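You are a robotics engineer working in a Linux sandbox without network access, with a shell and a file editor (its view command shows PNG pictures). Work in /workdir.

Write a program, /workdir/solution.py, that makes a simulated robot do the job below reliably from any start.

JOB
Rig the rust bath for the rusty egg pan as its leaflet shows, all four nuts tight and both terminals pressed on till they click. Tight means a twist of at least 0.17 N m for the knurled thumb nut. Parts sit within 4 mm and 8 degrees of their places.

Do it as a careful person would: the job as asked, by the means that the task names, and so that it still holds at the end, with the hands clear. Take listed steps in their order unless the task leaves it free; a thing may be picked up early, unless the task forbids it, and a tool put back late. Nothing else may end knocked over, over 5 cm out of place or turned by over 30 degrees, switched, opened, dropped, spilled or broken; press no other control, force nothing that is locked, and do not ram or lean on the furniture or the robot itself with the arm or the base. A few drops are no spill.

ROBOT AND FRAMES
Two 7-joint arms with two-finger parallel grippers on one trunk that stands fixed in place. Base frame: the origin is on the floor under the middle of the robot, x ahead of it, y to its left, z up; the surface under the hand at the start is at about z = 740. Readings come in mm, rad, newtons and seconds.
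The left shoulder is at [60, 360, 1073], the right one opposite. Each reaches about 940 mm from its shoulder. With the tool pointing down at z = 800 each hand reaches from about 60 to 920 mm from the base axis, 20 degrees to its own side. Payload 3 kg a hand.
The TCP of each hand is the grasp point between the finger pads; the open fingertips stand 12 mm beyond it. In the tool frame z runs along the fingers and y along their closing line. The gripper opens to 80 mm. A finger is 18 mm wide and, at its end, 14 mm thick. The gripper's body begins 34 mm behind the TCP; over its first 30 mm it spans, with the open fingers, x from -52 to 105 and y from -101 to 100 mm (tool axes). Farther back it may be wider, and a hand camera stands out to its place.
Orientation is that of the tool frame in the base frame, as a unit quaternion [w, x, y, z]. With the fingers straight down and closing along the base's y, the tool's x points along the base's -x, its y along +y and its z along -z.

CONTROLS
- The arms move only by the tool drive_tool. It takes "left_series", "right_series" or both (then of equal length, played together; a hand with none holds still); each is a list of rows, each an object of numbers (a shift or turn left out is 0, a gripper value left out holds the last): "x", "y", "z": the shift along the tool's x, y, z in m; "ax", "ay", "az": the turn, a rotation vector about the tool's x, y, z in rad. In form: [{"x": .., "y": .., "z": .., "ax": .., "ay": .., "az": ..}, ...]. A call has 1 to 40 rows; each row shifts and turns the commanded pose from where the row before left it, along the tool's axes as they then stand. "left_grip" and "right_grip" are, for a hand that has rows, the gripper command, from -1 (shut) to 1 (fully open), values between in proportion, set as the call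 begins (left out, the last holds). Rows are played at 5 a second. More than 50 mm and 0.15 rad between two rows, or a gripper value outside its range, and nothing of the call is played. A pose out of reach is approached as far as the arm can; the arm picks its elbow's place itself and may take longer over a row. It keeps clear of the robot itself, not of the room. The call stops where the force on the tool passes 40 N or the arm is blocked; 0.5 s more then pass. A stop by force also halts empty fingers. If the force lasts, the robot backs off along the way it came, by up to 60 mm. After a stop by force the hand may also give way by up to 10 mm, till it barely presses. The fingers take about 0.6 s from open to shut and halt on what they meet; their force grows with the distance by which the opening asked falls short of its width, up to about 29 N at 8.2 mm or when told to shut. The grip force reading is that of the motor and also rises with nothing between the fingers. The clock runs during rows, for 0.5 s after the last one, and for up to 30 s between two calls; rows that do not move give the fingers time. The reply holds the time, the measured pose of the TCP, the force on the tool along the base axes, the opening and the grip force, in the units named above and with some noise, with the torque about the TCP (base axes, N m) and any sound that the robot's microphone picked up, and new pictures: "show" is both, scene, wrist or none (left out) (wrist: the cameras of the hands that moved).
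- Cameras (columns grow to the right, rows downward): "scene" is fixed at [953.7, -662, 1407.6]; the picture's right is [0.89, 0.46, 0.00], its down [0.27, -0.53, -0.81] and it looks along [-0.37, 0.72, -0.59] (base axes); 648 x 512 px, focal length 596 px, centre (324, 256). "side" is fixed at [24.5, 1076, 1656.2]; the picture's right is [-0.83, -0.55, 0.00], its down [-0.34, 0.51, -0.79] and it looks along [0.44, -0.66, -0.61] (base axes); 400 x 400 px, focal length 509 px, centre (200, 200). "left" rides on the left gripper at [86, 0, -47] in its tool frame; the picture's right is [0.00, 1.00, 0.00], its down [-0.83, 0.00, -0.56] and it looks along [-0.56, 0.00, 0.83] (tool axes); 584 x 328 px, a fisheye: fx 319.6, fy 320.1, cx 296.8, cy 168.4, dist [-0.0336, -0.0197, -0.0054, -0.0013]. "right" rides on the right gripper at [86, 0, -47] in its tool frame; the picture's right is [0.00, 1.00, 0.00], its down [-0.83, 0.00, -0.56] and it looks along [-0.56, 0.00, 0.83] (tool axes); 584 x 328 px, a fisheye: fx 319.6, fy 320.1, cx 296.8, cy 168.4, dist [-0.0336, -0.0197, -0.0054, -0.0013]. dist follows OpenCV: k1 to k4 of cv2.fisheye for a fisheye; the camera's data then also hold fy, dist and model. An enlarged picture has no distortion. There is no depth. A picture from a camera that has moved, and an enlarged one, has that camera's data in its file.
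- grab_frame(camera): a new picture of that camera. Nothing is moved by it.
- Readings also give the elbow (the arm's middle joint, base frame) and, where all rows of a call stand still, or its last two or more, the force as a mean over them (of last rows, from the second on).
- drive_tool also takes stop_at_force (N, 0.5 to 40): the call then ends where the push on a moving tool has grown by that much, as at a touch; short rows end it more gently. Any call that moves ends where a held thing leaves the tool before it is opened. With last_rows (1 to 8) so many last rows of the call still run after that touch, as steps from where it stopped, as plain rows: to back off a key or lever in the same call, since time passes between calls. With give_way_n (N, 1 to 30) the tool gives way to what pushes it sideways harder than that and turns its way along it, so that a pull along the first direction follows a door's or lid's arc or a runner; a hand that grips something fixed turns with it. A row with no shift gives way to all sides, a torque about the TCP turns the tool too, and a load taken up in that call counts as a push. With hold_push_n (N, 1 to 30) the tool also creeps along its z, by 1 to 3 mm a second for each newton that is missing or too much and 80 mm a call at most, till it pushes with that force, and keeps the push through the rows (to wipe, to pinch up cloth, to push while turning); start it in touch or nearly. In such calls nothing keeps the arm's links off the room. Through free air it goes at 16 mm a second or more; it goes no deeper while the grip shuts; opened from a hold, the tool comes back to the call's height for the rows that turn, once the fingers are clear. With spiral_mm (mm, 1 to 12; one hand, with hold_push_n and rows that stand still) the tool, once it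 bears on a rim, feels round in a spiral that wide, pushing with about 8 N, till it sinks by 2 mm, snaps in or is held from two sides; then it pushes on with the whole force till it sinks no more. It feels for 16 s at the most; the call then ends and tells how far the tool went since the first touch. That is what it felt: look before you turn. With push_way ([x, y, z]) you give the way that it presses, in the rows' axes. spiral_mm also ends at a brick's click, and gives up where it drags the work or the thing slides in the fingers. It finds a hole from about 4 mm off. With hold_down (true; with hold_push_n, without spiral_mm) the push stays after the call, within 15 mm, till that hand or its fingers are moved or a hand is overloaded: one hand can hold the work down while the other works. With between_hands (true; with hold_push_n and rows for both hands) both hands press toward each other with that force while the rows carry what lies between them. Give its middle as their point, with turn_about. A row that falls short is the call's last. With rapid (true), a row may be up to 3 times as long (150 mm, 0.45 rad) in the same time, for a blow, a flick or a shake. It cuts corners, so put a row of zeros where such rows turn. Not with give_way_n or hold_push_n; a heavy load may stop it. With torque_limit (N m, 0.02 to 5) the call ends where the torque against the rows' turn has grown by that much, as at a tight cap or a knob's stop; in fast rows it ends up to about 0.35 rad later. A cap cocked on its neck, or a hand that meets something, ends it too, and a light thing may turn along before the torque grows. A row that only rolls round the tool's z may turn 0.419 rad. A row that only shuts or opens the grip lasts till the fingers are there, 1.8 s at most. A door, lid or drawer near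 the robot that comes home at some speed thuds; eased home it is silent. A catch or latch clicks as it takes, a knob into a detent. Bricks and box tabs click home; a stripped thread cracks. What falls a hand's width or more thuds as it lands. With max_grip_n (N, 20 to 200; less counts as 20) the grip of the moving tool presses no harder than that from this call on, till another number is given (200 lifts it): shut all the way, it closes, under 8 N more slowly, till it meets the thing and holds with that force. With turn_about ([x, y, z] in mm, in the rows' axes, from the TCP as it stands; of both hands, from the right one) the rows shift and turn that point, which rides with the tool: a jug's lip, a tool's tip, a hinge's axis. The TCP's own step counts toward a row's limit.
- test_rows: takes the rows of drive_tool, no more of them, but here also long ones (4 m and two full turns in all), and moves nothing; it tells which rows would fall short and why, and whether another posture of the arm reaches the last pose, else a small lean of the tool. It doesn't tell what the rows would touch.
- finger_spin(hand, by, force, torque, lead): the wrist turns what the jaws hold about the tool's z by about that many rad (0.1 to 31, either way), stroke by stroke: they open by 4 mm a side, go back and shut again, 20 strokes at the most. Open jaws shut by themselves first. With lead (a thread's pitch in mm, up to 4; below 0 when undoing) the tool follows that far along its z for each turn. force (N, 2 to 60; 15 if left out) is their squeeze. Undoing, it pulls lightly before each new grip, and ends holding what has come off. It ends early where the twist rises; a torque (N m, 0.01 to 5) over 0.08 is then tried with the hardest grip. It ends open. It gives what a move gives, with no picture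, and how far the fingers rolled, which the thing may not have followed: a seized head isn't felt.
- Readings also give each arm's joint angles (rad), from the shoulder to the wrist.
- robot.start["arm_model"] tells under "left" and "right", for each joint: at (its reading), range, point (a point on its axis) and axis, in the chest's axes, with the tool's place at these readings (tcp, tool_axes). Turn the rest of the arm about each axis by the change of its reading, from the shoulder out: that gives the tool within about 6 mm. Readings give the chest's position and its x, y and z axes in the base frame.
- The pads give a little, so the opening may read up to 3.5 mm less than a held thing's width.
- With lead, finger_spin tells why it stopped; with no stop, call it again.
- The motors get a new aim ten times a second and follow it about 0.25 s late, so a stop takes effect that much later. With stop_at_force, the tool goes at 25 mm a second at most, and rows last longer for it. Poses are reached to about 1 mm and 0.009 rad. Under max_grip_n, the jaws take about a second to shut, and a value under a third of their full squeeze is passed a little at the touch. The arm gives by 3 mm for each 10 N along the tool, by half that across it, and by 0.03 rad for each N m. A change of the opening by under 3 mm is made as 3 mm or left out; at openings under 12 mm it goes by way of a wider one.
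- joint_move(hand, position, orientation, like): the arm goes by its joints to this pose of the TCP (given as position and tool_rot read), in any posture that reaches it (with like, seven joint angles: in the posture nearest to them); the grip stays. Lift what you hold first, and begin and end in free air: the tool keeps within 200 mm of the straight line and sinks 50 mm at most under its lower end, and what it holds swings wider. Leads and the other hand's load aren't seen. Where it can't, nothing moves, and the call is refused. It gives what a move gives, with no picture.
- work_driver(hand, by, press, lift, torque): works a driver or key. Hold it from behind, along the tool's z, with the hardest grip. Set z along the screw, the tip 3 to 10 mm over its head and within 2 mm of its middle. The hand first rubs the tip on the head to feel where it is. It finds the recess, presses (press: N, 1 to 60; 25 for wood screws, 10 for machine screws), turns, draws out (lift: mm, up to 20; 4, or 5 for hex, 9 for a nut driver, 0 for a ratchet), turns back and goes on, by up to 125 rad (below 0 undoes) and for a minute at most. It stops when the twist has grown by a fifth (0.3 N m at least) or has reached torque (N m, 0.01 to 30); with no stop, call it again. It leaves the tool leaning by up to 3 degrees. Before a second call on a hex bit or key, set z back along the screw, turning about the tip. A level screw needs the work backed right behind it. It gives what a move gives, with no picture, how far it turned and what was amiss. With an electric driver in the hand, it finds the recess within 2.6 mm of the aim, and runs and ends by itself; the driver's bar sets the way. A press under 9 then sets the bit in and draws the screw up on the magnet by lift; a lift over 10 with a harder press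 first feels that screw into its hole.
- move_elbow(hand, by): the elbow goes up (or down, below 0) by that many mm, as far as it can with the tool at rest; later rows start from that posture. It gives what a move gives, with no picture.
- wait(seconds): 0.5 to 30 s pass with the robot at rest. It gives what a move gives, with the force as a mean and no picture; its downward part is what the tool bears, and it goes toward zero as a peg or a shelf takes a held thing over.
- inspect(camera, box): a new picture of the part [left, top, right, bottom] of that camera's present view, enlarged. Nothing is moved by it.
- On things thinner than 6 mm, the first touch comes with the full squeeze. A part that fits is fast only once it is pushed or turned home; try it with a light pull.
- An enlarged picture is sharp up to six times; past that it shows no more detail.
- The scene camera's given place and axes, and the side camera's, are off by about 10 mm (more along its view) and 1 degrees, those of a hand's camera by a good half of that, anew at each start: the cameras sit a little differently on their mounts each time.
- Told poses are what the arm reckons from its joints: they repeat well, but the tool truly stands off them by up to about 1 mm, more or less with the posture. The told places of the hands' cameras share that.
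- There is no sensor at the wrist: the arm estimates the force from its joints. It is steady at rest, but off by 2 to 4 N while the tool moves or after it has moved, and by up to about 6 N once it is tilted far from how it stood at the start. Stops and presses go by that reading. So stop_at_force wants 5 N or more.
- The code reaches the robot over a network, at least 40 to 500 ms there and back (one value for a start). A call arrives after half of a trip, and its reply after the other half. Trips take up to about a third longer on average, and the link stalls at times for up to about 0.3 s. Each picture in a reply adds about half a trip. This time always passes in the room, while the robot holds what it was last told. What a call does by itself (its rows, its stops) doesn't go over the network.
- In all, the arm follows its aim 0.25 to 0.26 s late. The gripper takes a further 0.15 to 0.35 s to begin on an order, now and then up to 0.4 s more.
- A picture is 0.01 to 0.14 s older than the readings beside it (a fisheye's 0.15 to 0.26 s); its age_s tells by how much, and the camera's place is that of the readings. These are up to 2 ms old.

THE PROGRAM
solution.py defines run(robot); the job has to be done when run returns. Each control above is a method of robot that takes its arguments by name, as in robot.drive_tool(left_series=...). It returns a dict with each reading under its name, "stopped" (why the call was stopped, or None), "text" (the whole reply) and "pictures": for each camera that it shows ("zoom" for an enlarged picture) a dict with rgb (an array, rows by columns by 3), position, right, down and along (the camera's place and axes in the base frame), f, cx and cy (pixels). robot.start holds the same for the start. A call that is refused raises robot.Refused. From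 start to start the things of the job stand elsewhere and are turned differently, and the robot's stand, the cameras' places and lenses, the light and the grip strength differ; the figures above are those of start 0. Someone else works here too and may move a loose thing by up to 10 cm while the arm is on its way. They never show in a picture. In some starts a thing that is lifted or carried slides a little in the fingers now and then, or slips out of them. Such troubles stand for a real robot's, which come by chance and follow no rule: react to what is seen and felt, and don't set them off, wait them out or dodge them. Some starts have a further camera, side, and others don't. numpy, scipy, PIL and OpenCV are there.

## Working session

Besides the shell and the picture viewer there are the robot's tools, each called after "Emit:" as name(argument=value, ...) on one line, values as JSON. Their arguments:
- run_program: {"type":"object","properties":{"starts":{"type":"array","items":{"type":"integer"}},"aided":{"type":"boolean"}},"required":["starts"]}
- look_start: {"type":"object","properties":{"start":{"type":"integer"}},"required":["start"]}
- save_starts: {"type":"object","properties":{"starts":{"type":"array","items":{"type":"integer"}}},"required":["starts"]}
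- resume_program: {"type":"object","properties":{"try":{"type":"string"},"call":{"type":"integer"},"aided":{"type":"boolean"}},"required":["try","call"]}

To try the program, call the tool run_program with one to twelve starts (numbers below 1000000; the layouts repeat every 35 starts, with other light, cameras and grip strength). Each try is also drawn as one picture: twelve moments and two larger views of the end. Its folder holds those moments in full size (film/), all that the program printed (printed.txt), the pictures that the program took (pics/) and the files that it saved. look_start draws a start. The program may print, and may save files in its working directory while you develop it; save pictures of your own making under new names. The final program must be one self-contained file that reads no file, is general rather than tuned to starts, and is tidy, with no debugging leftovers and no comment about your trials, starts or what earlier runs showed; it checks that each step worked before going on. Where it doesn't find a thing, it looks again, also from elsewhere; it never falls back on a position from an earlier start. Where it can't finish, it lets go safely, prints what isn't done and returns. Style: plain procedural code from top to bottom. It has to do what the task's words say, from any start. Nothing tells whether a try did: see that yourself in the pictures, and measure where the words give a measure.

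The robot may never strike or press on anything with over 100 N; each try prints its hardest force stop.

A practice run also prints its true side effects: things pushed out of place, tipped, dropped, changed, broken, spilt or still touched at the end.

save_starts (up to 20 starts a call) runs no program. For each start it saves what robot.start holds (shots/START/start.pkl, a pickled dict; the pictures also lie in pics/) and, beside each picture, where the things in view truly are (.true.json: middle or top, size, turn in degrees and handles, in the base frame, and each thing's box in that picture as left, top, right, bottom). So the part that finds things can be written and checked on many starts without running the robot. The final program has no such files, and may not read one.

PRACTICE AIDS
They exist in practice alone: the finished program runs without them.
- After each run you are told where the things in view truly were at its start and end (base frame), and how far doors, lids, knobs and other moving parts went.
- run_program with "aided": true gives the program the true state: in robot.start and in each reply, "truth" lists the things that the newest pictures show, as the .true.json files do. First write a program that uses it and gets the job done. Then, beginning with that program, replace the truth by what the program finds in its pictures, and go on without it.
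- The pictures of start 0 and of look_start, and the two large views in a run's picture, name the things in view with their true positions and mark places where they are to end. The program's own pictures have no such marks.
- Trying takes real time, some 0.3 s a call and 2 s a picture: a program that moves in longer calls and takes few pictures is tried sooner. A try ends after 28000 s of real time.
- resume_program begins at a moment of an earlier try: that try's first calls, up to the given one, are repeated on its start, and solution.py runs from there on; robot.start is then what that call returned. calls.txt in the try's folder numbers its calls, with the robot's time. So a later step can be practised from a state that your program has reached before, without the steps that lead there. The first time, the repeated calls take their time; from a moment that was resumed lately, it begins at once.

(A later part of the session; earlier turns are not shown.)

```bash
cd /workdir && cat src/00_head* src/10_shapes* src/15_kit*
```

```text
"""Rigs the rust bath for the egg pan as its leaflet shows.

Lengths are in mm. Poses are 4 x 4 matrices in the tank's frame: the origin lies on the board under the
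middle of the tank, x points away from the tank's label, y along the tank to the left, z up.
"""
import itertools
import math

import cv2
import numpy as np
from numpy.linalg import inv, norm
from scipy.spatial.transform import Rotation

OTHER = {'left': 'right', 'right': 'left'}
SIDE = {'left': 1, 'right': -1}

LINK = {}       # the robot itself
NOW = {}        # the newest readings
AIM = {}        # per hand: the commanded pose in the base frame
BASE = {}       # per hand: the tank's frame in the base frame, as that arm reckons it
MOUNT = {}      # per hand: how its camera truly sits off its told place
TINT = {}       # per hand: the board's colour in its camera
AWKWARD = {'left': [], 'right': []}     # per hand: the poses that it failed to get to
SOUNDS = []     # what the microphone has picked up
PARTS = {}      # per part: its shape, its last known pose and the hand that holds it


class Trouble(Exception):
    """A step did not work."""


# ---------------------------------------------------------------- poses

def frame(place=(0, 0, 0), turn=(0, 0, 0)):
    pose = np.eye(4)
    pose[:3, :3] = cv2.Rodrigues(np.array(turn, float))[0]
    pose[:3, 3] = place
    return pose


def shift(x=0.0, y=0.0, z=0.0):
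    return frame((x, y, z))


def spin(axis, degrees):
    return frame(turn=math.radians(degrees) * np.eye(3)['xyz'.index(axis)])


def turned(pose, count, rest=np.eye(4)):
    return np.array([pose @ spin('z', 360 * k / count) @ rest for k in range(count)])


def apply(pose, points):
    return np.asarray(points, float) @ pose[:3, :3].T + pose[:3, 3]


def placed_at(poses, points):
    return points @ poses[:, :3, :3].transpose(0, 2, 1) + poses[:, None, :3, 3]


def turn_of(pose):
    return Rotation.from_matrix(pose[:3, :3]).as_rotvec()


def unit(vectors):
    return vectors / (norm(vectors, axis=-1, keepdims=True) + 1e-12)


def swing(a, b):
    """The least turn that takes direction a to direction b, as a rotation vector."""
    axis = np.cross(a, b)
    return unit(axis + [1e-12, 0, 0]) * math.atan2(norm(axis), np.dot(a, b))


def tilt_of(pose):
    return math.degrees(math.acos(np.clip(pose[2, 2], -1, 1)))


def downward(place=(0, 0, 0), yaw=0.0, pitch=0.0):
    """A tool pose. At yaw 0 the camera is on the robot's side; pitch lowers the camera's side of the hand."""
    return frame(place) @ spin('z', yaw) @ spin('y', 180 - pitch)


def lean_and_yaw(hand, pose):
    """Splits a tool's orientation into its lean from the vertical and its yaw within that wrist's range."""
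    lean = swing([0, 0, -1], pose[:3, 2])
    level = frame(turn=-lean) @ pose
    least = -180 - 65 * SIDE[hand]
    return lean, (math.degrees(math.atan2(-level[1, 0], -level[0, 0])) - least) % 360 + least
# ---------------------------------------------------------------- shapes
# A shape has solids (pose, half sizes, round or not) and points along its edges.
# An edge point is a row of four vectors: its place, the edge's direction and the normals of the two faces.

def straight_edge(a, b, first, second):
    count = int(np.clip(norm(b - a) / 3, 6, 30))
    places = a + np.linspace(0.1, 0.9, count)[:, None] * (b - a) if count < 10 else np.linspace(a, b, count + 2)[1:-1]
    return np.array([[p, unit(b - a), first, second] for p in places])


def round_edge(radius, z, facing):
    angles = np.linspace(0, 2 * np.pi, int(np.clip(4 * radius, 20, 72)), endpoint=False)
    out = np.column_stack([np.cos(angles), np.sin(angles), 0 * angles])
    return np.array([[radius * n + [0, 0, z], [-n[1], n[0], 0], [0, 0, facing], n] for n in out])


def moved(shape, pose):
    edges = shape['edges'] @ pose[:3, :3].T
    edges[:, 0] += pose[:3, 3]
    return {'solids': [(pose @ at, half, is_round) for at, half, is_round in shape['solids']], 'edges': edges}


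def joined(*shapes):
    return {'solids': [solid for shape in shapes for solid in shape['solids']],
            'edges': np.concatenate([shape['edges'] for shape in shapes])}


def block(x, y, z):
    """A box between the given pairs of limits."""
    low, high = np.sort([x, y, z], axis=1).T.astype(float)
    half, axes, edges = (high - low) / 2, np.eye(3), []
    for k, i, j in itertools.product(range(3), (-1, 1), (-1, 1)):
        first, second = i * axes[k - 1], j * axes[k - 2]
        middle = (first + second) * half
        edges.append(straight_edge(middle - axes[k] * half, middle + axes[k] * half, first, second))
    return moved({'solids': [(np.eye(4), half, False)], 'edges': np.concatenate(edges)}, frame((low + high) / 2))


def rod(diameter, z, x=0.0, y=0.0):
    """An upright cylinder between the given pair of heights."""
    radius, half = diameter / 2, (z[1] - z[0]) / 2
    edges = np.concatenate([round_edge(radius, half, 1), round_edge(radius, -half, -1)])
    return moved({'solids': [(np.eye(4), np.array([radius, radius, half]), True)], 'edges': edges}, shift(x, y, z[0] + half))


def opening(size, z, x=0.0, y=0.0, facing=1):
    """The rim of a round or rectangular hole in a level face."""
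    if np.isscalar(size):
        edges = round_edge(size / 2, 0, facing)
    else:
        corners = np.array([[1, 1, 0], [-1, 1, 0], [-1, -1, 0], [1, -1, 0]]) * [size[0] / 2, size[1] / 2, 0]
        edges = np.concatenate([straight_edge(corners[k - 1], corners[k], [0, 0, facing], [0, 0, facing]) for k in range(4)])
    edges[:, 3] = edges[:, 2]
    return moved({'solids': [], 'edges': edges}, shift(x, y, z))


def mere_bulk(shape):
    return dict(shape, edges=shape['edges'][:0])


def mere_edges(shape, keep=None):
    return {'solids': [], 'edges': shape['edges'] if keep is None else shape['edges'][keep(*shape['edges'][:, 0].T)]}


def around(size, middle=0.0):
    return middle - size / 2, middle + size / 2


def hidden(points, eye, solids, swell=0.0):
    """Which of the points the solids hide from the eye."""
    result = np.zeros(len(points), bool)
    for at, half, is_round in solids:
        half = half + swell
        start = (points - at[:3, 3]) @ at[:3, :3]
        way = (eye - points) @ at[:3, :3] + 1e-9
        first, last = np.sort([(-half - start) / way, (half - start) / way], axis=0)
        enter, leave = np.maximum(first.max(1), 0), np.minimum(last.min(1), 1)
        if is_round:
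            nearest = np.clip(-(start[:, :2] * way[:, :2]).sum(1) / (way[:, :2] ** 2).sum(1), enter, leave)
            leave = np.where(norm(start[:, :2] + nearest[:, None] * way[:, :2], axis=1) < half[0], leave, -1)
        result |= enter < leave
    return result


def inside(points, solids):
    return hidden(points, points, solids)


def skin(solids, spacing):
    """Points all over the faces of the solids."""
    found = []
    for (at, half, is_round), k in itertools.product(solids, range(3)):
        lines = [np.linspace(-size, size, 2 if j == k else int(2 * size / spacing) + 2) for j, size in enumerate(half)]
        points = np.stack(np.meshgrid(*lines), -1).reshape(-1, 3)
        if is_round:
            points[:, :2] = unit(points[:, :2]) * np.abs(points[:, :2]).max(1, keepdims=True)
        found.append(apply(at, points))
    return np.concatenate(found)


def apart(shape, first, second):
    """How far the shape's points lie apart at the two poses, at the most."""
    return norm(apply(first, shape['edges'][:, 0]) - apply(second, shape['edges'][:, 0]), axis=1).max()
# ---------------------------------------------------------------- the kit and the hand

RIM = 120.0
CORNERS = [(58, 90), (-58, 90), (58, -90), (-58, -90)]
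SIGNS = (1, -1)

TANK_BODY = block(around(158.2), around(232.1), (6, RIM))
TANK_RIM = mere_edges(TANK_BODY, lambda x, y, z: (z > RIM - 1) & (abs(x) > 23))
TANK = joined(
    TANK_RIM,
    mere_edges(opening((148.5, 222), RIM), lambda x, y, z: (abs(y) < 75)),
    *[opening((23.7, 23.7), RIM, x, y) for x, y in CORNERS],
    *[opening((15, 15), RIM - 2.6, x, y) for x, y in CORNERS],
    *[mere_edges(opening((40, 15.4), RIM, 0, s * 116), lambda x, y, z: abs(y) > 123) for s in SIGNS],
    *[mere_bulk(block((s * 74.3, s * 79), around(232), (0, RIM))) for s in SIGNS],
    *[mere_bulk(block(around(158), (s * 111, s * 116), (0, RIM))) for s in SIGNS])
TANK_FOOT = block(around(166), around(242), (0, 6))
TANK_FITTINGS = joined(TANK_FOOT, *[block((s * 11, s * 14.5), around(104), (0, 60)) for s in SIGNS],
                       *[block(around(23.7, x), around(23.7, y), (90, RIM - 3.5)) for x, y in CORNERS])

TOLD_CAMERA = shift(85.7, 0, -47.1) @ spin('y', -34.21) @ spin('z', 90)
PAD = joined(*[{'solids': [], 'edges': straight_edge(np.array(a), np.array(b), first, second)} for a, b, first, second in (
    ((8.7, 9.4, -4.5), (8.7, 9.4, 9.5), (1, 0, 0), (0, 1, 0)),
    ((8.7, 8.5, 9.9), (8.7, 1, 9.9), (1, 0, 0), (0, 0, 1)),
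    ((-8, 8.75, -5), (8, 8.75, -5), (0, 0, -1), (0, 1, 1)),
    ((-8.7, 2.5, -5.35), (-8.7, 8, -5.35), (0, 0, -1), (-1, 0, 0)))])
FINGER = joined(block(around(17.4), (0, 13.5), (-5, 12)), block(around(19), (3, 19), (-14, -5)), block(around(21), (3, 26), (-36, -14)))
PALM = joined(block(around(39), around(202), (-62, -34)), block(around(49), around(202), (-135, -62)),
              block(around(62), around(80), (-110, -78)), block((-52, -25), around(38), (-82, -45)),
              moved(block(around(25), around(44), around(25)), shift(86.3, 0, -65.5) @ spin('y', -34)),
              moved(block(around(60), around(16), around(9)), shift(53, 0, -82) @ spin('y', -21)),
              block(around(70), (-90, 0), (-152, -105)), rod(90, (-165, -105)), rod(120, (-300, -165)))
FOREARM = joined(moved(rod(104, around(250)), spin('x', 90)), block(around(100), around(220), (-260, 0)))


def both_fingers(shape, width):
    one = moved(shape, shift(y=width / 2))
    return joined(one, moved(one, np.diag([1.0, -1, 1, 1])))


PAN = joined(moved(joined(rod(99, around(19)), opening(93, -9.5, facing=-1)), shift(z=49.3) @ spin('y', 90)),
             mere_edges(moved(rod(16.6, around(8)), shift(z=163.2) @ spin('y', 90)), lambda x, y, z: z > 163),
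             mere_edges(block(around(8), around(16.6), (98, 163)), lambda x, y, z: abs(z - 130.5) < 32),
             mere_bulk(block(around(8), around(16.6), (97, 168))))
SCREEN = block(around(3), around(220), (0, 124))
ANODE = joined(block(around(14), around(14), (0, 132)), rod(6, (132, 146.5)))
BRIDGE = joined(block(around(32), around(250), (0, 12)), opening((14, 24), 12), opening(18, 12, y=-59.5), opening(7, 12, y=-59.5),
                *[opening(8.3, 12, y=s * 116) for s in SIGNS])
SHORT_LINK, LONG_LINK = (joined(block(around(16), around(2 * half + 18), (0, 3)), *[opening(9, 3, y=s * half) for s in SIGNS])
                         for half in (58, 90))
TERMINAL_LINK = joined(LONG_LINK, rod(14, (3, 5.5)), rod(8, (5.5, 17.5)))
THERMOMETER = joined(rod(24, (68, 81)), rod(3.6, (5, 68)), mere_bulk(rod(1.5, (0, 5))))
NUT = joined(rod(26, (4, 15)), rod(15, (0, 4)), opening(7.7, 15), opening(7.7, 0, facing=-1))
RED_CAP = joined(rod(19, (0, 20.4)), mere_bulk(rod(15, (20, 21.8))), opening(16, 21.8), opening(4, 21.8), opening(9.5, 0, facing=-1))
BLACK_CAP = joined(block(around(16.4), around(26.2), (0, 22.6)), opening(4, 23), opening((11.5, 20.7), 0, facing=-1),
                   mere_edges(block(around(16.4), around(26.2), (0, 14.3)), lambda x, y, z: z > 14.2))
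POST = joined(rod(20, (-72, 0)), opening(7.5, 0))
```

```bash
cd /workdir && cat src/20_vision* src/25_world*
```

```text
# ---------------------------------------------------------------- cameras

def make_view(picture, hand=None):
    """A picture with its camera. A hand's picture is put into the tank's frame by that hand's calibration."""
    told = frame(picture['position'])
    told[:3, :3] = Rotation.from_matrix(np.column_stack([picture['right'], picture['down'], picture['along']])).as_matrix()
    view = {key: picture[key] for key in ('rgb', 'f', 'cx', 'cy', 'fy', 'dist') if key in picture}
    view['smooth'] = cv2.GaussianBlur(np.sqrt(picture['rgb'].astype(np.float32) / 255 + 0.01), (0, 0), 1.0)
    view.update(told=told, pose=told, blockers=[])
    if hand:
        view.update(told_tool=told_pose(hand), tint=TINT.get(hand))
        told[:3, 3] = apply(view['told_tool'], TOLD_CAMERA[:3, 3])
        view['pose'] = inv(BASE[hand]) @ camera_pose(view, MOUNT[hand])
        view['blockers'] = [solid for either in BASE for solid in hand_shape(either, either != hand)['solids']]
    return view


def camera_pose(view, mount):
    return view['told_tool'] @ mount @ inv(view['told_tool']) @ view['told']


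def project(view, points):
    local = (np.asarray(points, float) - view['pose'][:3, 3]) @ view['pose'][:3, :3]
    if 'dist' in view:
        radius = np.hypot(local[..., 0], local[..., 1]) + 1e-9
        angle = np.arctan2(radius, local[..., 2])
        scale = np.where(angle < 1.2, angle * np.polyval([*view['dist'][::-1], 1], angle ** 2), 1e3) / radius
    else:
        scale = 1 / np.maximum(local[..., 2], 1e-3)
    return np.stack([view['cx'] - 0.5 + view['f'] * scale * local[..., 0],
                     view['cy'] - 0.5 + view.get('fy', view['f']) * scale * local[..., 1]], -1)


def rays(view, pixels):
    flat = (np.asarray(pixels, float) + 0.5 - [view['cx'], view['cy']]) / view['f']
    return unit(np.concatenate([flat, np.ones_like(flat[..., :1])], -1) @ view['pose'][:3, :3].T)


def on_level(view, pixels, z):
    way, eye = rays(view, pixels), view['pose'][:3, 3]
    return eye + way * ((z - eye[2]) / way[..., 2])[..., None]


def in_picture(view, pixels, margin=0.0):
    size = np.array(view['rgb'].shape[1::-1])
    return ((pixels >= margin) & (pixels <= size - 1 - margin)).all(-1)


def sample(image, pixels):
    grid = np.asarray(pixels, np.float32)
    return cv2.remap(image, grid[..., 0], grid[..., 1], cv2.INTER_LINEAR, borderMode=cv2.BORDER_REPLICATE)


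def blueness(view):
    colour = view['smooth']
    return 3 * (colour[..., 2] - colour[..., 0]) / colour.sum(2)


def darkness(view):
    return -0.3 * np.log(view['smooth'].mean(2))


# ---------------------------------------------------------------- fitting shapes to pictures

def visible_edges(view, shape, pose):
    """The shape's edge points in view, in its own frame; only its outline where the view has a cue."""
    eye = apply(inv(pose), view['pose'][:3, 3])
    edges = shape['edges']
    facing = np.einsum('nk,nfk->nf', eye - edges[:, 0], edges[:, 2:]) > 0
    found = [edges[facing.sum(1) == 1 if 'cue' in view else facing.any(1)]]
    for at, half, is_round in shape['solids']:
        local = apply(inv(at), eye)
        if is_round and len(edges) and norm(local[:2]) > 1.05 * half[0]:
            for sign in SIGNS:
                angle = math.atan2(local[1], local[0]) + sign * math.acos(half[0] / norm(local[:2]))
                out = at[:3, :3] @ [math.cos(angle), math.sin(angle), 0]
                middle, length = at[:3, 3] + half[0] * out, half[2] * at[:3, 2]
                found.append(straight_edge(middle - length, middle + length, out, out))
    edges = np.concatenate(found)
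    edges = edges[~hidden(edges[:, 0] + 0.1 * (edges[:, 2] + edges[:, 3]), eye, shape['solids'], -0.05)]
    places = apply(pose, edges[:, 0])
    return edges[in_picture(view, project(view, places), 4) & ~hidden(places, view['pose'][:3, 3], view['blockers'], 0.5)]


def search_edges(view, edges, pose, reach):
    """For each edge point the sharpest change of colour within `reach` mm across it."""
    places = apply(pose, edges[:, 0])
    pixels = project(view, places)
    along = unit(project(view, apply(pose, edges[:, 0] + 0.1 * edges[:, 1])) - pixels)
    outward = project(view, apply(pose, edges[:, 0] + 0.1 * (edges[:, 2] + edges[:, 3]))) - pixels
    across = along[:, ::-1] * [1, -1]
    across[(across * outward).sum(1) < 0] *= -1
    scale = view['f'] / norm(places - view['pose'][:3, 3], axis=1)
    stride = np.maximum(1.0, scale / 6)
    span = np.maximum(reach * scale / stride, 2.0)[:, None]
    steps = np.arange(-int(span.max()) - 3, int(span.max()) + 4)
    grid = pixels[:, None] + steps[None, :, None] * (across * stride[:, None])[:, None]
    profile = sum(sample(view.get('cue', view['smooth']), grid + k * along[:, None]) for k in (-2, 0, 2)) / 3
    change = (profile[:, 2:] - profile[:, :-2]) / 2
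    strength = np.maximum(-change, 0) if 'cue' in view else norm(change, axis=2)
    before, here, after, steps = strength[:, :-2], strength[:, 1:-1], strength[:, 2:], steps[2:-2]
    score = here * (here >= after) * (here > before) * (1 - 0.6 * (steps / span) ** 2) * (np.abs(steps) <= span + 0.5)
    best = np.arange(len(edges)), score.argmax(1)
    bend = np.minimum(before[best] - 2 * here[best] + after[best], -1e-9)
    offset = (steps[best[1]] + np.clip(0.5 * (before[best] - after[best]) / bend, -0.5, 0.5)) * stride
    return pixels + offset[:, None] * across, across, scale, np.clip((score[best] - 0.004) / 0.015, 0, 1)


def fit_edges(scene, spread, reaches):
    """Adjusts the parameters of scene(x) -> [(view, shape, pose)] till the shapes' edges lie on the pictures' edges.

    `spread` tells how far each parameter is expected to be from zero, `reaches` the search width in mm, round by
    round. Gives the parameters and the share of the edges in view that was found.
    """
    spread = np.array(spread, float)
    basis = np.diag(spread)[spread > 0]
    x = np.zeros(len(basis))
    for reach in reaches:
        entries = scene(x @ basis)
        models = [visible_edges(*entry) for entry in entries]
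        if sum(len(edges) for edges in models) < 12:
            return x @ basis, 0.0
        found = [search_edges(view, edges, pose, reach) for (view, _, pose), edges in zip(entries, models) if len(edges)]
        spots, across, scale, weight = (np.concatenate(column) for column in zip(*found))

        def misses(y):
            pixels = [project(view, apply(pose, edges[:, 0])) for (view, _, pose), edges in zip(scene(y @ basis), models)]
            return ((np.concatenate(pixels) - spots) * across).sum(1) / scale

        miss = misses(x)
        slope = np.column_stack([(misses(x + 0.01 * nudge) - miss) * 100 for nudge in np.eye(len(x))])
        step = np.zeros(len(x))
        for softness in (0.6, 0.4, 0.25, 0.15, 0.15):
            noise = max(softness * reach, 0.12)
            trust = weight / (1 + ((miss + slope @ step) / noise) ** 2) ** 2 / (3 * noise) ** 2
            step = -np.linalg.solve(slope.T @ (slope * trust[:, None]) + np.eye(len(x)), slope.T @ (trust * miss) + x)
        x = x + step
    close = np.abs(miss + slope @ step) < np.maximum(0.4, 0.8 / scale)
    return x @ basis, float((np.minimum(2 * weight, 1) * close).mean())


def fit_pose(views, shape, guess, spread, reaches, pivot=None):
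    """The shape's pose and the quality of the fit. `spread` holds three shifts and three turns along the pivot's axes."""
    pivot = guess if pivot is None else pivot
    rest = inv(pivot) @ guess
    x, quality = fit_edges(lambda x: [(view, shape, pivot @ frame(x[:3], x[3:]) @ rest) for view in views], spread, reaches)
    return pivot @ frame(x[:3], x[3:]) @ rest, quality


def outline_contrast(view, shape, poses, gap):
    """For each pose of a convex shape: how much of its outline has the view's cue inside but not outside."""
    edges, turns, places = shape['edges'][::len(shape['edges']) // 90 + 1], poses[:, :3, :3], poses[:, None, :3, 3]
    points = np.einsum('pij,nj->pni', turns, edges[:, 0]) + places
    normals = np.einsum('pij,nfj->pnfi', turns, edges[:, 2:])
    outline = (np.einsum('pni,pnfi->pnf', view['pose'][:3, 3] - points, normals) > 0).sum(2) == 1
    inner, outer = (project(view, points + sign * gap * normals.sum(2)) for sign in (-1, 1))
    contrast = np.clip((sample(view['cue'], inner) - sample(view['cue'], outer)) / 0.15, -1, 1)
    seen = outline & in_picture(view, outer)
    return (contrast * seen).sum(1) / (0.8 * seen.sum(1) + 0.2 * outline.sum(1) + 1)
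# ---------------------------------------------------------------- what stands on the table

TABLE = -12.0
TABLE_EDGE = -140
MAP_CORNER = np.array([-500, -800])
BOARD = block((-116.5, 243), around(840), (TABLE, 0))
RACKS = joined(
    block((15, 55), (-374.5, -160), (0, 30)),
    block((123, 157), (-275, -175), (0, 50)),
    *[mere_bulk(block((133, 222), (s * 68, s * 85), (0, 28))) for s in SIGNS],
    *[mere_bulk(block((-102, 148), around(6, 275 + s * 40), (0, 14))) for s in SIGNS])
CLUTTER = joined(
    block((-108, 184), (-790, -450), (TABLE, 17)),
    rod(40, (TABLE, 63), 243, -454),
    block((212, 490), (-790, -490), (TABLE, 130)),
    block((300, 490), (-490, -367), (TABLE, 20)),
    block((254, 490), (-340, -50), (TABLE, 27)),
    block((320, 490), (-330, -40), (TABLE, 55)),
    block((-110, 490), (437, 790), (TABLE, 40)),
    block((235, 490), (445, 790), (TABLE, 90)),
    block((266, 490), (-15, 420), (TABLE, 15)),
    *[block((280 + 20 * k, 490), (-10, 420), (TABLE, 40 + 40 * k)) for k in range(8)])
POST_TOP = shift(140, -335, 72)
ROOMY_SPOTS = [(-50, -230, 0), (-50, -300, 0), (35, -267.5, 30), (35, -322.5, 30), (-50, -365, 0)]


def lay_out_kit():
    """Lists the parts in the leaflet's order.

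    A part waits at `pose`, belongs at `seat`, which `base` carries, and comes clear of it `entry` mm higher up;
    the last `proud` mm are screwed or pressed.
    It is seated in the grip `hold`, `width` wide. If it lies so that this grip is not to be had, it is taken
    at one of its `pinches` (height, axis, width) and set upright at its `stand`, where it may `sway` about x
    and y. `turns` counts its like sides.
    """
    def add(name, shape, seat, pose=None, **facts):
        PARTS[name] = dict(shape=shape, seat=seat, pose=pose, hand=None, done=False, base=None, small=pose is None,
                           taker='right', stand=POST_TOP if pose is None else pose, sway=(0.002, 0.002), turns=1, pinches=[], proud=0)
        PARTS[name].update(facts)

    for name, shape in (('tank', joined(TANK, mere_bulk(TANK_FITTINGS))), ('racks', RACKS), ('clutter', mere_bulk(CLUTTER))):
        add(name, shape, np.eye(4), np.eye(4), done=True)
    add('post', POST, POST_TOP, POST_TOP, done=True)
    add('pan', PAN, shift(z=17), shift(140, -225, 3), colour='rust', entry=58, sway=(0.03, 0.03), hold=downward((0, 0, 164)), width=16.6,
        pinches=[(135, 'y', 16.6, 20, 0), (135, 'x', 8, 20, 0)])
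    for k, (x, seat) in enumerate(((148, -33), (203, 33)), 1):
        add(f'screen {k}', SCREEN, shift(seat, 0, 14), shift(x), colour='grey', entry=114, sway=(0.002, 0.03), taker='left', turns=2,
            hold=downward((0, 45, 118), -90), width=3)
    for k, (x, y) in enumerate(CORNERS, 1):
        add(f'anode {k}', ANODE, shift(x, y, 14), shift(35, -130 - 55 * k), colour='grey', entry=114, sway=(0.03, 0.03), turns=4,
            hold=downward((0, 0, 126)), width=14, pinches=[(118, 'x', 14, 10, 5), (118, 'y', 14, 10, 5)])
    add('bridge', BRIDGE, shift(z=RIM), shift(127, 275, 14), colour='rust', entry=76, taker='left',
        hold=downward((0, -45, 16), -90), width=32, pinches=[(8, 'x', 32, 2, 40)])
    add('thermometer', THERMOMETER, shift(0, -59.5, 64), colour='grey', entry=74, base='bridge', turns=36, stand=POST_TOP @ shift(z=-68),
        hold=downward((0, 0, 83)), width=24,
        pinches=[(74.5, 'y', 24, 4, 0), (74.5, 'z', 13, 7, 7), (15, 'y', 3.6, 8, 0), (42, 'y', 3.6, 18, 0)])
    link = dict(colour='rust', entry=21, taker='left', turns=2, hold=downward((0, 24, 7.5), -90, 15), width=16,
                pinches=[(3.3, 'x', 16, 0, 20)])
    for k, (x, y) in enumerate(((-80, 90), (-32, -90)), 1):
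        add(f'short link {k}', SHORT_LINK, shift(0, y, 146) @ spin('z', 90), shift(x, 275, 14), **link)
    add('long link', LONG_LINK, shift(58, 0, 149), shift(16, 275, 14), **link)
    add('terminal link', TERMINAL_LINK, shift(-58, 0, 149), shift(64, 275, 14), **link)
    for k, (x, y) in enumerate(CORNERS, 1):
        add(f'nut {k}', NUT, shift(x, y, 152.5), colour='brass', entry=15, proud=5.5, base=f'anode {k}', turns=36,
            hold=downward((0, 0, 15.5)), width=25.5, pinches=[(9.5, 'y', 25.6, 3, 0), (7.5, 'z', 15, 3.5, 3.5)])
    add('black cap', BLACK_CAP, shift(z=174), colour='black', entry=21, proud=5, base='pan', turns=2,
        hold=downward((0, 0, 18), 90), width=16.4,
        pinches=[(12, 'x', 16.4, 7, 9), (12, 'y', 26.2, 7, 5), (11.3, 'z', 22.6, 9, 5)])
    add('red cap', RED_CAP, shift(-58, 0, 154.5), colour='red', entry=19, proud=5, base='terminal link', turns=36,
        hold=downward((0, 0, 18)), width=19, pinches=[(11, 'y', 19, 6, 0), (11, 'z', 22, 3.5, 3.5)])


def pose_of(name):
    part = PARTS[name]
    return tool(part['hand']) @ part['grip'] if part['hand'] else part['pose']


def on_tank(pose):
    return PARTS['tank']['pose'] @ pose


def solids_of(names):
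    return [solid for name in names if pose_of(name) is not None for solid in moved(PARTS[name]['shape'], pose_of(name))['solids']]


def among(view, *left_out):
    """The view with all that may hide the named parts."""
    return dict(view, blockers=view['blockers'] + solids_of(name for name in PARTS if name not in left_out))


def height_map(*left_out):
    """How high things stand, mm by mm, without the named parts and those in the hands."""
    lying = solids_of(name for name, part in PARTS.items() if name not in left_out and not part['hand'])
    heights = np.full((1600, 1000), TABLE, np.float32)
    heights[:, :TABLE_EDGE - 5 - MAP_CORNER[0]] = -100
    for points in sorted((skin([solid], solid[1].max() / 3) for solid in BOARD['solids'] + lying), key=lambda points: points[:, 2].max()):
        cv2.fillConvexPoly(heights, cv2.convexHull(np.rint(points[:, :2] - MAP_CORNER).astype(np.int32)), float(points[:, 2].max()))
    return heights


def swollen(heights, margin):
    return cv2.dilate(heights, cv2.getStructuringElement(cv2.MORPH_ELLIPSE, (2 * margin + 1,) * 2))


def over(points, heights):
    """How high each point is over the map."""
    cells = np.clip(np.rint(points[..., :2] - MAP_CORNER).astype(int), 0, np.array(heights.shape[::-1]) - 1)
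    return points[..., 2] - heights[cells[..., 1], cells[..., 0]]
```

```bash
cd /workdir && cat src/30_motion* src/40_cal*
```

```text
# ---------------------------------------------------------------- moving and looking

def call(control, **arguments):
    reply = getattr(LINK['robot'], control)(**arguments)
    NOW.update({key: value for key, value in reply.items() if key != 'pictures'})
    SOUNDS.append(str(reply.get('heard')))
    return reply


def told_pose(hand):
    w, x, y, z = NOW[hand + '_tool_rot']
    return frame(NOW[hand + '_position'], Rotation.from_quat([x, y, z, w]).as_rotvec())


def tool(hand):
    return inv(BASE[hand]) @ told_pose(hand)


def aimed(hand):
    return inv(BASE[hand]) @ AIM[hand]


def width(hand):
    return NOW[hand + '_gripper_width']


def hand_shape(hand, whole=True):
    fingers = both_fingers(FINGER, width(hand))
    return moved(joined(fingers, PALM) if whole else fingers, tool(hand))


def poses_between(hand, start, goal, step):
    """The poses on the straight way, a row apart; the wrist turns the way round that stays within its range."""
    (lean0, yaw0), (lean1, yaw1) = lean_and_yaw(hand, start), lean_and_yaw(hand, goal)
    angle = norm(lean1 - lean0) + math.radians(abs(yaw1 - yaw0))
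    count = max(1, math.ceil(max(norm(goal[:3, 3] - start[:3, 3]) / step, angle / min(0.14, step / 100))))
    return [frame((1 - t) * start[:3, 3] + t * goal[:3, 3], (1 - t) * lean0 + t * lean1) @ downward(yaw=(1 - t) * yaw0 + t * yaw1)
            for t in np.arange(1, count + 1) / count]


def rows_for(start, poses):
    steps = [inv(a) @ b for a, b in zip([start] + poses, poses)]
    return [dict(zip(('x', 'y', 'z', 'ax', 'ay', 'az'), map(float, [*step[:3, 3] / 1000, *turn_of(step)]))) for step in steps]


def path_through(hand, goals, step):
    """The base-frame poses of the rows that lead through the goals, with a row of rest at each."""
    poses = [AIM[hand]]
    for goal in goals:
        poses += poses_between(hand, poses[-1], BASE[hand] @ goal, step)
        poses.append(poses[-1])
    return poses[1:]


def move(hand, *goals, step=45.0, opening=None, **options):
    """Drives through the goals. Gives True where nothing stopped the hand."""
    if opening is not None:
        options[hand + '_grip'] = float(np.clip(opening / 40 - 1, -1, 1))
    poses = path_through(hand, goals, step)
    for first in range(0, len(poses), 40):
        batch = poses[first:first + 40]
        reply = call('drive_tool', **{hand + '_series': rows_for(AIM[hand], batch)}, **options)
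        AIM[hand] = told_pose(hand)
        miss = inv(batch[-1]) @ AIM[hand]
        for name, part in PARTS.items():
            if part['hand'] == hand and 'left the tool' in (reply['stopped'] or ''):
                part['hand'] = None
                raise Trouble(f'the {name} slipped out of the fingers')
        if reply['stopped'] or norm(miss[:3, 3]) > 12:
            return False
        # The motors' aims are coarse: a small miss says little about the commanded pose.
        AIM[hand] = AIM[hand] @ inv(frame(np.clip(0.75 * miss[:3, 3], -0.55, 0.55), np.clip(0.75 * turn_of(miss), -0.005, 0.005)))
    return True


def must_move(hand, *goals, **options):
    if not move(hand, *goals, **options):
        AWKWARD[hand].append(goals[-1])
        raise Trouble(f'the {hand} hand was stopped on its way')


def set_opening(hand, opening):
    call('drive_tool', **{hand + '_series': [{'z': 0.0}], hand + '_grip': float(np.clip(opening / 40 - 1, -1, 1))})


def at_height(pose, z):
    return shift(z=z - pose[2, 3]) @ pose


def route(hand, goal):
    """The way to the goal: up till the hand and its load clear everything on the way, across and down."""
    start = aimed(hand)
    load = [solid for part in PARTS.values() if part['hand'] == hand for solid in moved(part['shape'], part['grip'])['solids']]
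    points = skin(both_fingers(FINGER, 80)['solids'] + PALM['solids'] + load, 12)
    heights = np.maximum(swollen(height_map(), 18), 85) + 18
    level = max(pose[2, 3] - over(apply(pose, points), heights).min() for pose in [start] + poses_between(hand, start, goal, 20))
    return [at_height(pose, level) for pose in (start, goal) if pose[2, 3] < level - 1] + [goal]


def rest_pose(hand):
    return downward((400, SIDE[hand] * 580, 1100))


def raise_elbow(hand):
    angles = NOW[hand + '_joint angles']
    if abs(math.sin(angles[1]) * math.sin(angles[2])) > 0.25:
        call('move_elbow', hand=hand, by=300)
        AIM[hand] = told_pose(hand)


def ease(hand):
    """Gives the arm an easy posture. Where its joints have wound themselves up, it unwinds out at its own side."""
    raise_elbow(hand)
    angles = NOW[hand + '_joint angles']
    if abs(angles[2]) > 1.6 or abs(angles[4]) > 2.3:
        move(hand, *route(hand, inv(BASE[hand]) @ rest_pose(hand)))
        call('joint_move', hand=hand, position=rest_pose(hand)[:3, 3].tolist(), orientation=[0, 0, 1, 0],
             like=list(LINK['robot'].start[hand + '_joint angles']))
        AIM[hand] = told_pose(hand)


def reachable(hand, goal, *further):
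    """Whether the hand can travel to the goal and go straight on through the further poses."""
    ease(hand)
    poses = [AIM[hand]]
    for pose in route(hand, goal) + list(further):
        poses += poses_between(hand, poses[-1], BASE[hand] @ pose, 150)[2::3] + [BASE[hand] @ pose]
    try:
        return 'every row is in reach' in call('test_rows', **{hand + '_series': rows_for(poses[0], poses[1:])})['text']
    except LINK['robot'].Refused:
        return False


def forearm_gap(hand, goal):
    """How high the forearm, as it lies now, stays over everything when the hand is shifted to the goal."""
    model, pose = LINK['robot'].start['arm_model'][hand], inv(BASE[hand]) @ frame(NOW['chest position'])
    for point, axis, at, angle in list(zip(model['point'], model['axis'], model['at'], NOW[hand + '_joint angles']))[:5]:
        pose = pose @ frame(point, np.multiply(axis, angle - at)) @ inv(frame(point))
    along, across = model['axis'][4:6]
    points = model['point'][5] + skin(FOREARM['solids'], 15) @ [np.cross(across, along), across, along]
    return over(apply(pose, points) + (goal - tool(hand))[:3, 3], swollen(height_map(), 3)).min()


def travel(hand, goal, opening=None, above=0.0):
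    """Goes to a pose `above` mm over the goal, slowly and ready to stop where the hand comes down near something."""
    ease(hand)
    end = shift(z=above) @ goal
    points = apply(end, skin(both_fingers(FINGER, opening or width(hand))['solids'] + PALM['solids'], 10))
    wary = 6 - over(points, swollen(height_map(), 9)).min()
    way = route(hand, shift(z=max(wary, 0)) @ end)
    descent = [way.pop()] if goal[2, 3] < 130 and len(way) > 1 and norm((way[-1] - way[-2])[:2]) < 1e-6 else []
    arrived = move(hand, *way, opening=opening)
    raise_elbow(hand)
    if not (arrived and forearm_gap(hand, goal) > 0 and move(hand, *descent)):
        AWKWARD[hand].append(goal)
        raise Trouble(f'the {hand} arm does not get to where it is wanted')
    if wary > 0:
        must_move(hand, end, step=6, stop_at_force=12)


def approach(hand, goal, opening=None):
    """Goes as near to a viewpoint as the arm can."""
    ease(hand)
    move(hand, *route(hand, goal), opening=opening)


def park(hand):
    if norm((AIM[hand] - rest_pose(hand))[:3, 3]) > 20:
        travel(hand, inv(BASE[hand]) @ rest_pose(hand))


def viewpoint(point, distance, yaw, pitch):
    """The tool pose that has the point in the middle of the hand camera's picture."""
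    return downward(point, yaw, pitch) @ inv(frame(apply(TOLD_CAMERA, (0, 0, distance))))


def look(hand, point=None, size=0.0):
    """An enlarged picture of that hand's camera: `size` mm round the point, or else the widest square."""
    half, middle = 164, np.array([297, 164])
    if point is not None:
        camera = dict(LINK['lens'][hand], pose=tool(hand) @ MOUNT[hand] @ TOLD_CAMERA)
        half = int(np.clip(camera['f'] * math.atan2(size / 2, norm(point - camera['pose'][:3, 3])), 40, 164))
        middle = np.clip(project(camera, point), half, [584 - half, 328 - half]).astype(int)
    box = [int(v) for v in (*(middle - half), *(middle + half))]
    return make_view(call('inspect', camera=hand, box=box)['pictures']['zoom'], hand)
# ---------------------------------------------------------------- finding the tank and calibrating the hands on it

def likeliest_tank(views, poses, gap):
    scores = sum(outline_contrast(dict(view, cue=blueness(view)), TANK_BODY, np.array(poses), gap) for view in views)
    return [poses[i] for i in np.argsort(-scores)]


def tank_candidates(pictures):
    """Places in the base frame where the pictures show something like the blue tank, the likeliest first."""
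    grid = [shift(x, y, 752) for x in range(250, 800, 12) for y in range(-350, 450, 12)]
    found = []
    for pose in likeliest_tank([make_view(picture) for picture in pictures.values()], grid, 10)[:400]:
        if all(norm(pose[:3, 3] - other[:3, 3]) > 70 for other in found):
            found.append(pose)
    return found[:3]


def finger_mount(views):
    """The camera's mount as far as the open finger pads tell it."""
    offsets = np.array([shift(*xyz) for xyz in itertools.product(np.arange(-16, 16, 1.5), repeat=3)])
    scores = sum(outline_contrast(dict(view, cue=darkness(view), pose=view['told']), both_fingers(PAD, 80),
                                  view['told_tool'] @ offsets, 1.0) for view in views)
    return inv(offsets[scores.argmax()])


def nearby_tank(views, base, mount):
    grid = [base @ shift(x, y) @ spin('z', turn) for x in range(-48, 49, 6) for y in range(-48, 49, 6) for turn in range(-21, 22, 3)]
    return likeliest_tank([dict(view, pose=camera_pose(view, mount)) for view in views], grid, 4)[0]


def fit_tank(views, base, mount, rough):
    """Fits the tank's frame and the camera's mount together to the tank and the finger pads in the views."""
    pads = both_fingers(PAD, 80)
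    darks = [dict(view, cue=darkness(view), blockers=[]) for view in views]
    views = [dict(view, blockers=moved(both_fingers(FINGER, 80), view['told_tool'])['solids']) for view in views]
    views = [dict(view, cue=blueness(view)) for view in views] if rough else views

    def unpack(x):
        return base @ frame(x[:3], (0, 0, x[3])), mount @ frame(x[4:7], x[7:])

    def scene(x):
        tank, camera = unpack(x)
        return ([(dict(view, pose=camera_pose(view, camera)), TANK_RIM if rough else TANK, tank) for view in views]
                + [(dict(view, pose=camera_pose(view, camera)), pads, view['told_tool']) for view in darks] * 3)

    x, quality = fit_edges(scene, [10, 10, 3, 0.05, 3, 3, 3, 0.012, 0.012, 0.012], (10, 7, 5, 3, 2) if rough else (2, 1.5, 1, 1))
    return (*unpack(x), quality)


def board_tint(hand, views):
    points = np.array([[x, y, 0.0] for x in range(-110, 240, 8) for y in range(-250, 250, 8)])
    colours = []
    for view in views:
        view = dict(view, pose=inv(BASE[hand]) @ camera_pose(view, MOUNT[hand]))
        pixels = project(view, points)
        seen = in_picture(view, pixels) & ~hidden(points, view['pose'][:3, 3], solids_of(PARTS), 15)
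        colours.append(sample(view['smooth'], pixels[None])[0, seen])
    return 2 * np.log(np.median(np.concatenate(colours), axis=0))


def calibrate(hand):
    """Looks at the tank from four sides. Gives True where it was found; sets that hand's frame, mount and tint."""
    views = []
    for yaw, pitch in ((0, -30), (-50, 0), (40, -5), (120, -5)):
        approach(hand, viewpoint((0, 0, 103), 265, -SIDE[hand] * yaw, pitch), opening=80)
        views.append(look(hand))
        if len(views) == 1:
            BASE[hand] = nearby_tank(views, BASE[hand], np.eye(4))
    mount = finger_mount(views)
    base, mount, _ = fit_tank(views, nearby_tank(views, BASE[hand], mount), mount, True)
    base, mount, quality = fit_tank(views, base, mount, False)
    if quality > 0.55:
        BASE[hand], MOUNT[hand] = base, mount
        TINT[hand] = board_tint(hand, views)
    return quality > 0.55


def find_tank(robot):
    LINK.update(robot=robot, lens={hand: make_view(robot.start['pictures'][hand]) for hand in OTHER})
    NOW.update({key: value for key, value in robot.start.items() if key != 'pictures'})
    AIM.update({hand: told_pose(hand) for hand in OTHER})
    pictures = robot.start['pictures']
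    for _ in range(2):
        for candidate in tank_candidates(pictures):
            BASE.update(left=candidate, right=candidate)
            MOUNT.update(left=np.eye(4), right=np.eye(4))
            park('right')
            found = calibrate('left')
            park('left')
            BASE['right'] = BASE['left']
            if found and calibrate('right'):
                return
        pictures = {camera: call('grab_frame', camera=camera)['pictures'][camera] for camera in pictures}
    raise Trouble('the tank was not found')


def follow_tank(hand):
    """Looks whether the tank has been pushed. What is seated on it goes along."""
    old, views = PARTS['tank']['pose'], []
    for yaw, pitch in ((30, -20), (100, -10)):
        approach(hand, old @ viewpoint((0, 0, 80), 400, -SIDE[hand] * yaw, pitch))
        views.append(among(look(hand), 'tank'))
    grid = [old @ shift(x, y) @ spin('z', turn) for x in range(-96, 97, 8) for y in range(-96, 97, 8) for turn in range(-16, 17, 4)]
    fits = []
    for guess in [old] + likeliest_tank(views, grid, 5)[:3]:
        guess, _ = fit_pose([dict(view, cue=blueness(view)) for view in views], joined(TANK_BODY, TANK_FOOT), guess,
                            (5, 5, 0, 0, 0, 0.04), (10, 7, 5, 3, 2))
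        fits.append(fit_pose(views, TANK, guess, (2, 2, 0, 0, 0, 0.02), (4, 3, 2, 1.5, 1, 1)))
    new, quality = max(fits, key=lambda fit: fit[1])
    if quality > 0.45 and apart(TANK, old, new) > 1.5:
        for name, part in PARTS.items():
            if part['done'] and name not in ('racks', 'clutter', 'post'):
                part['pose'] = new @ inv(old) @ part['pose']
```

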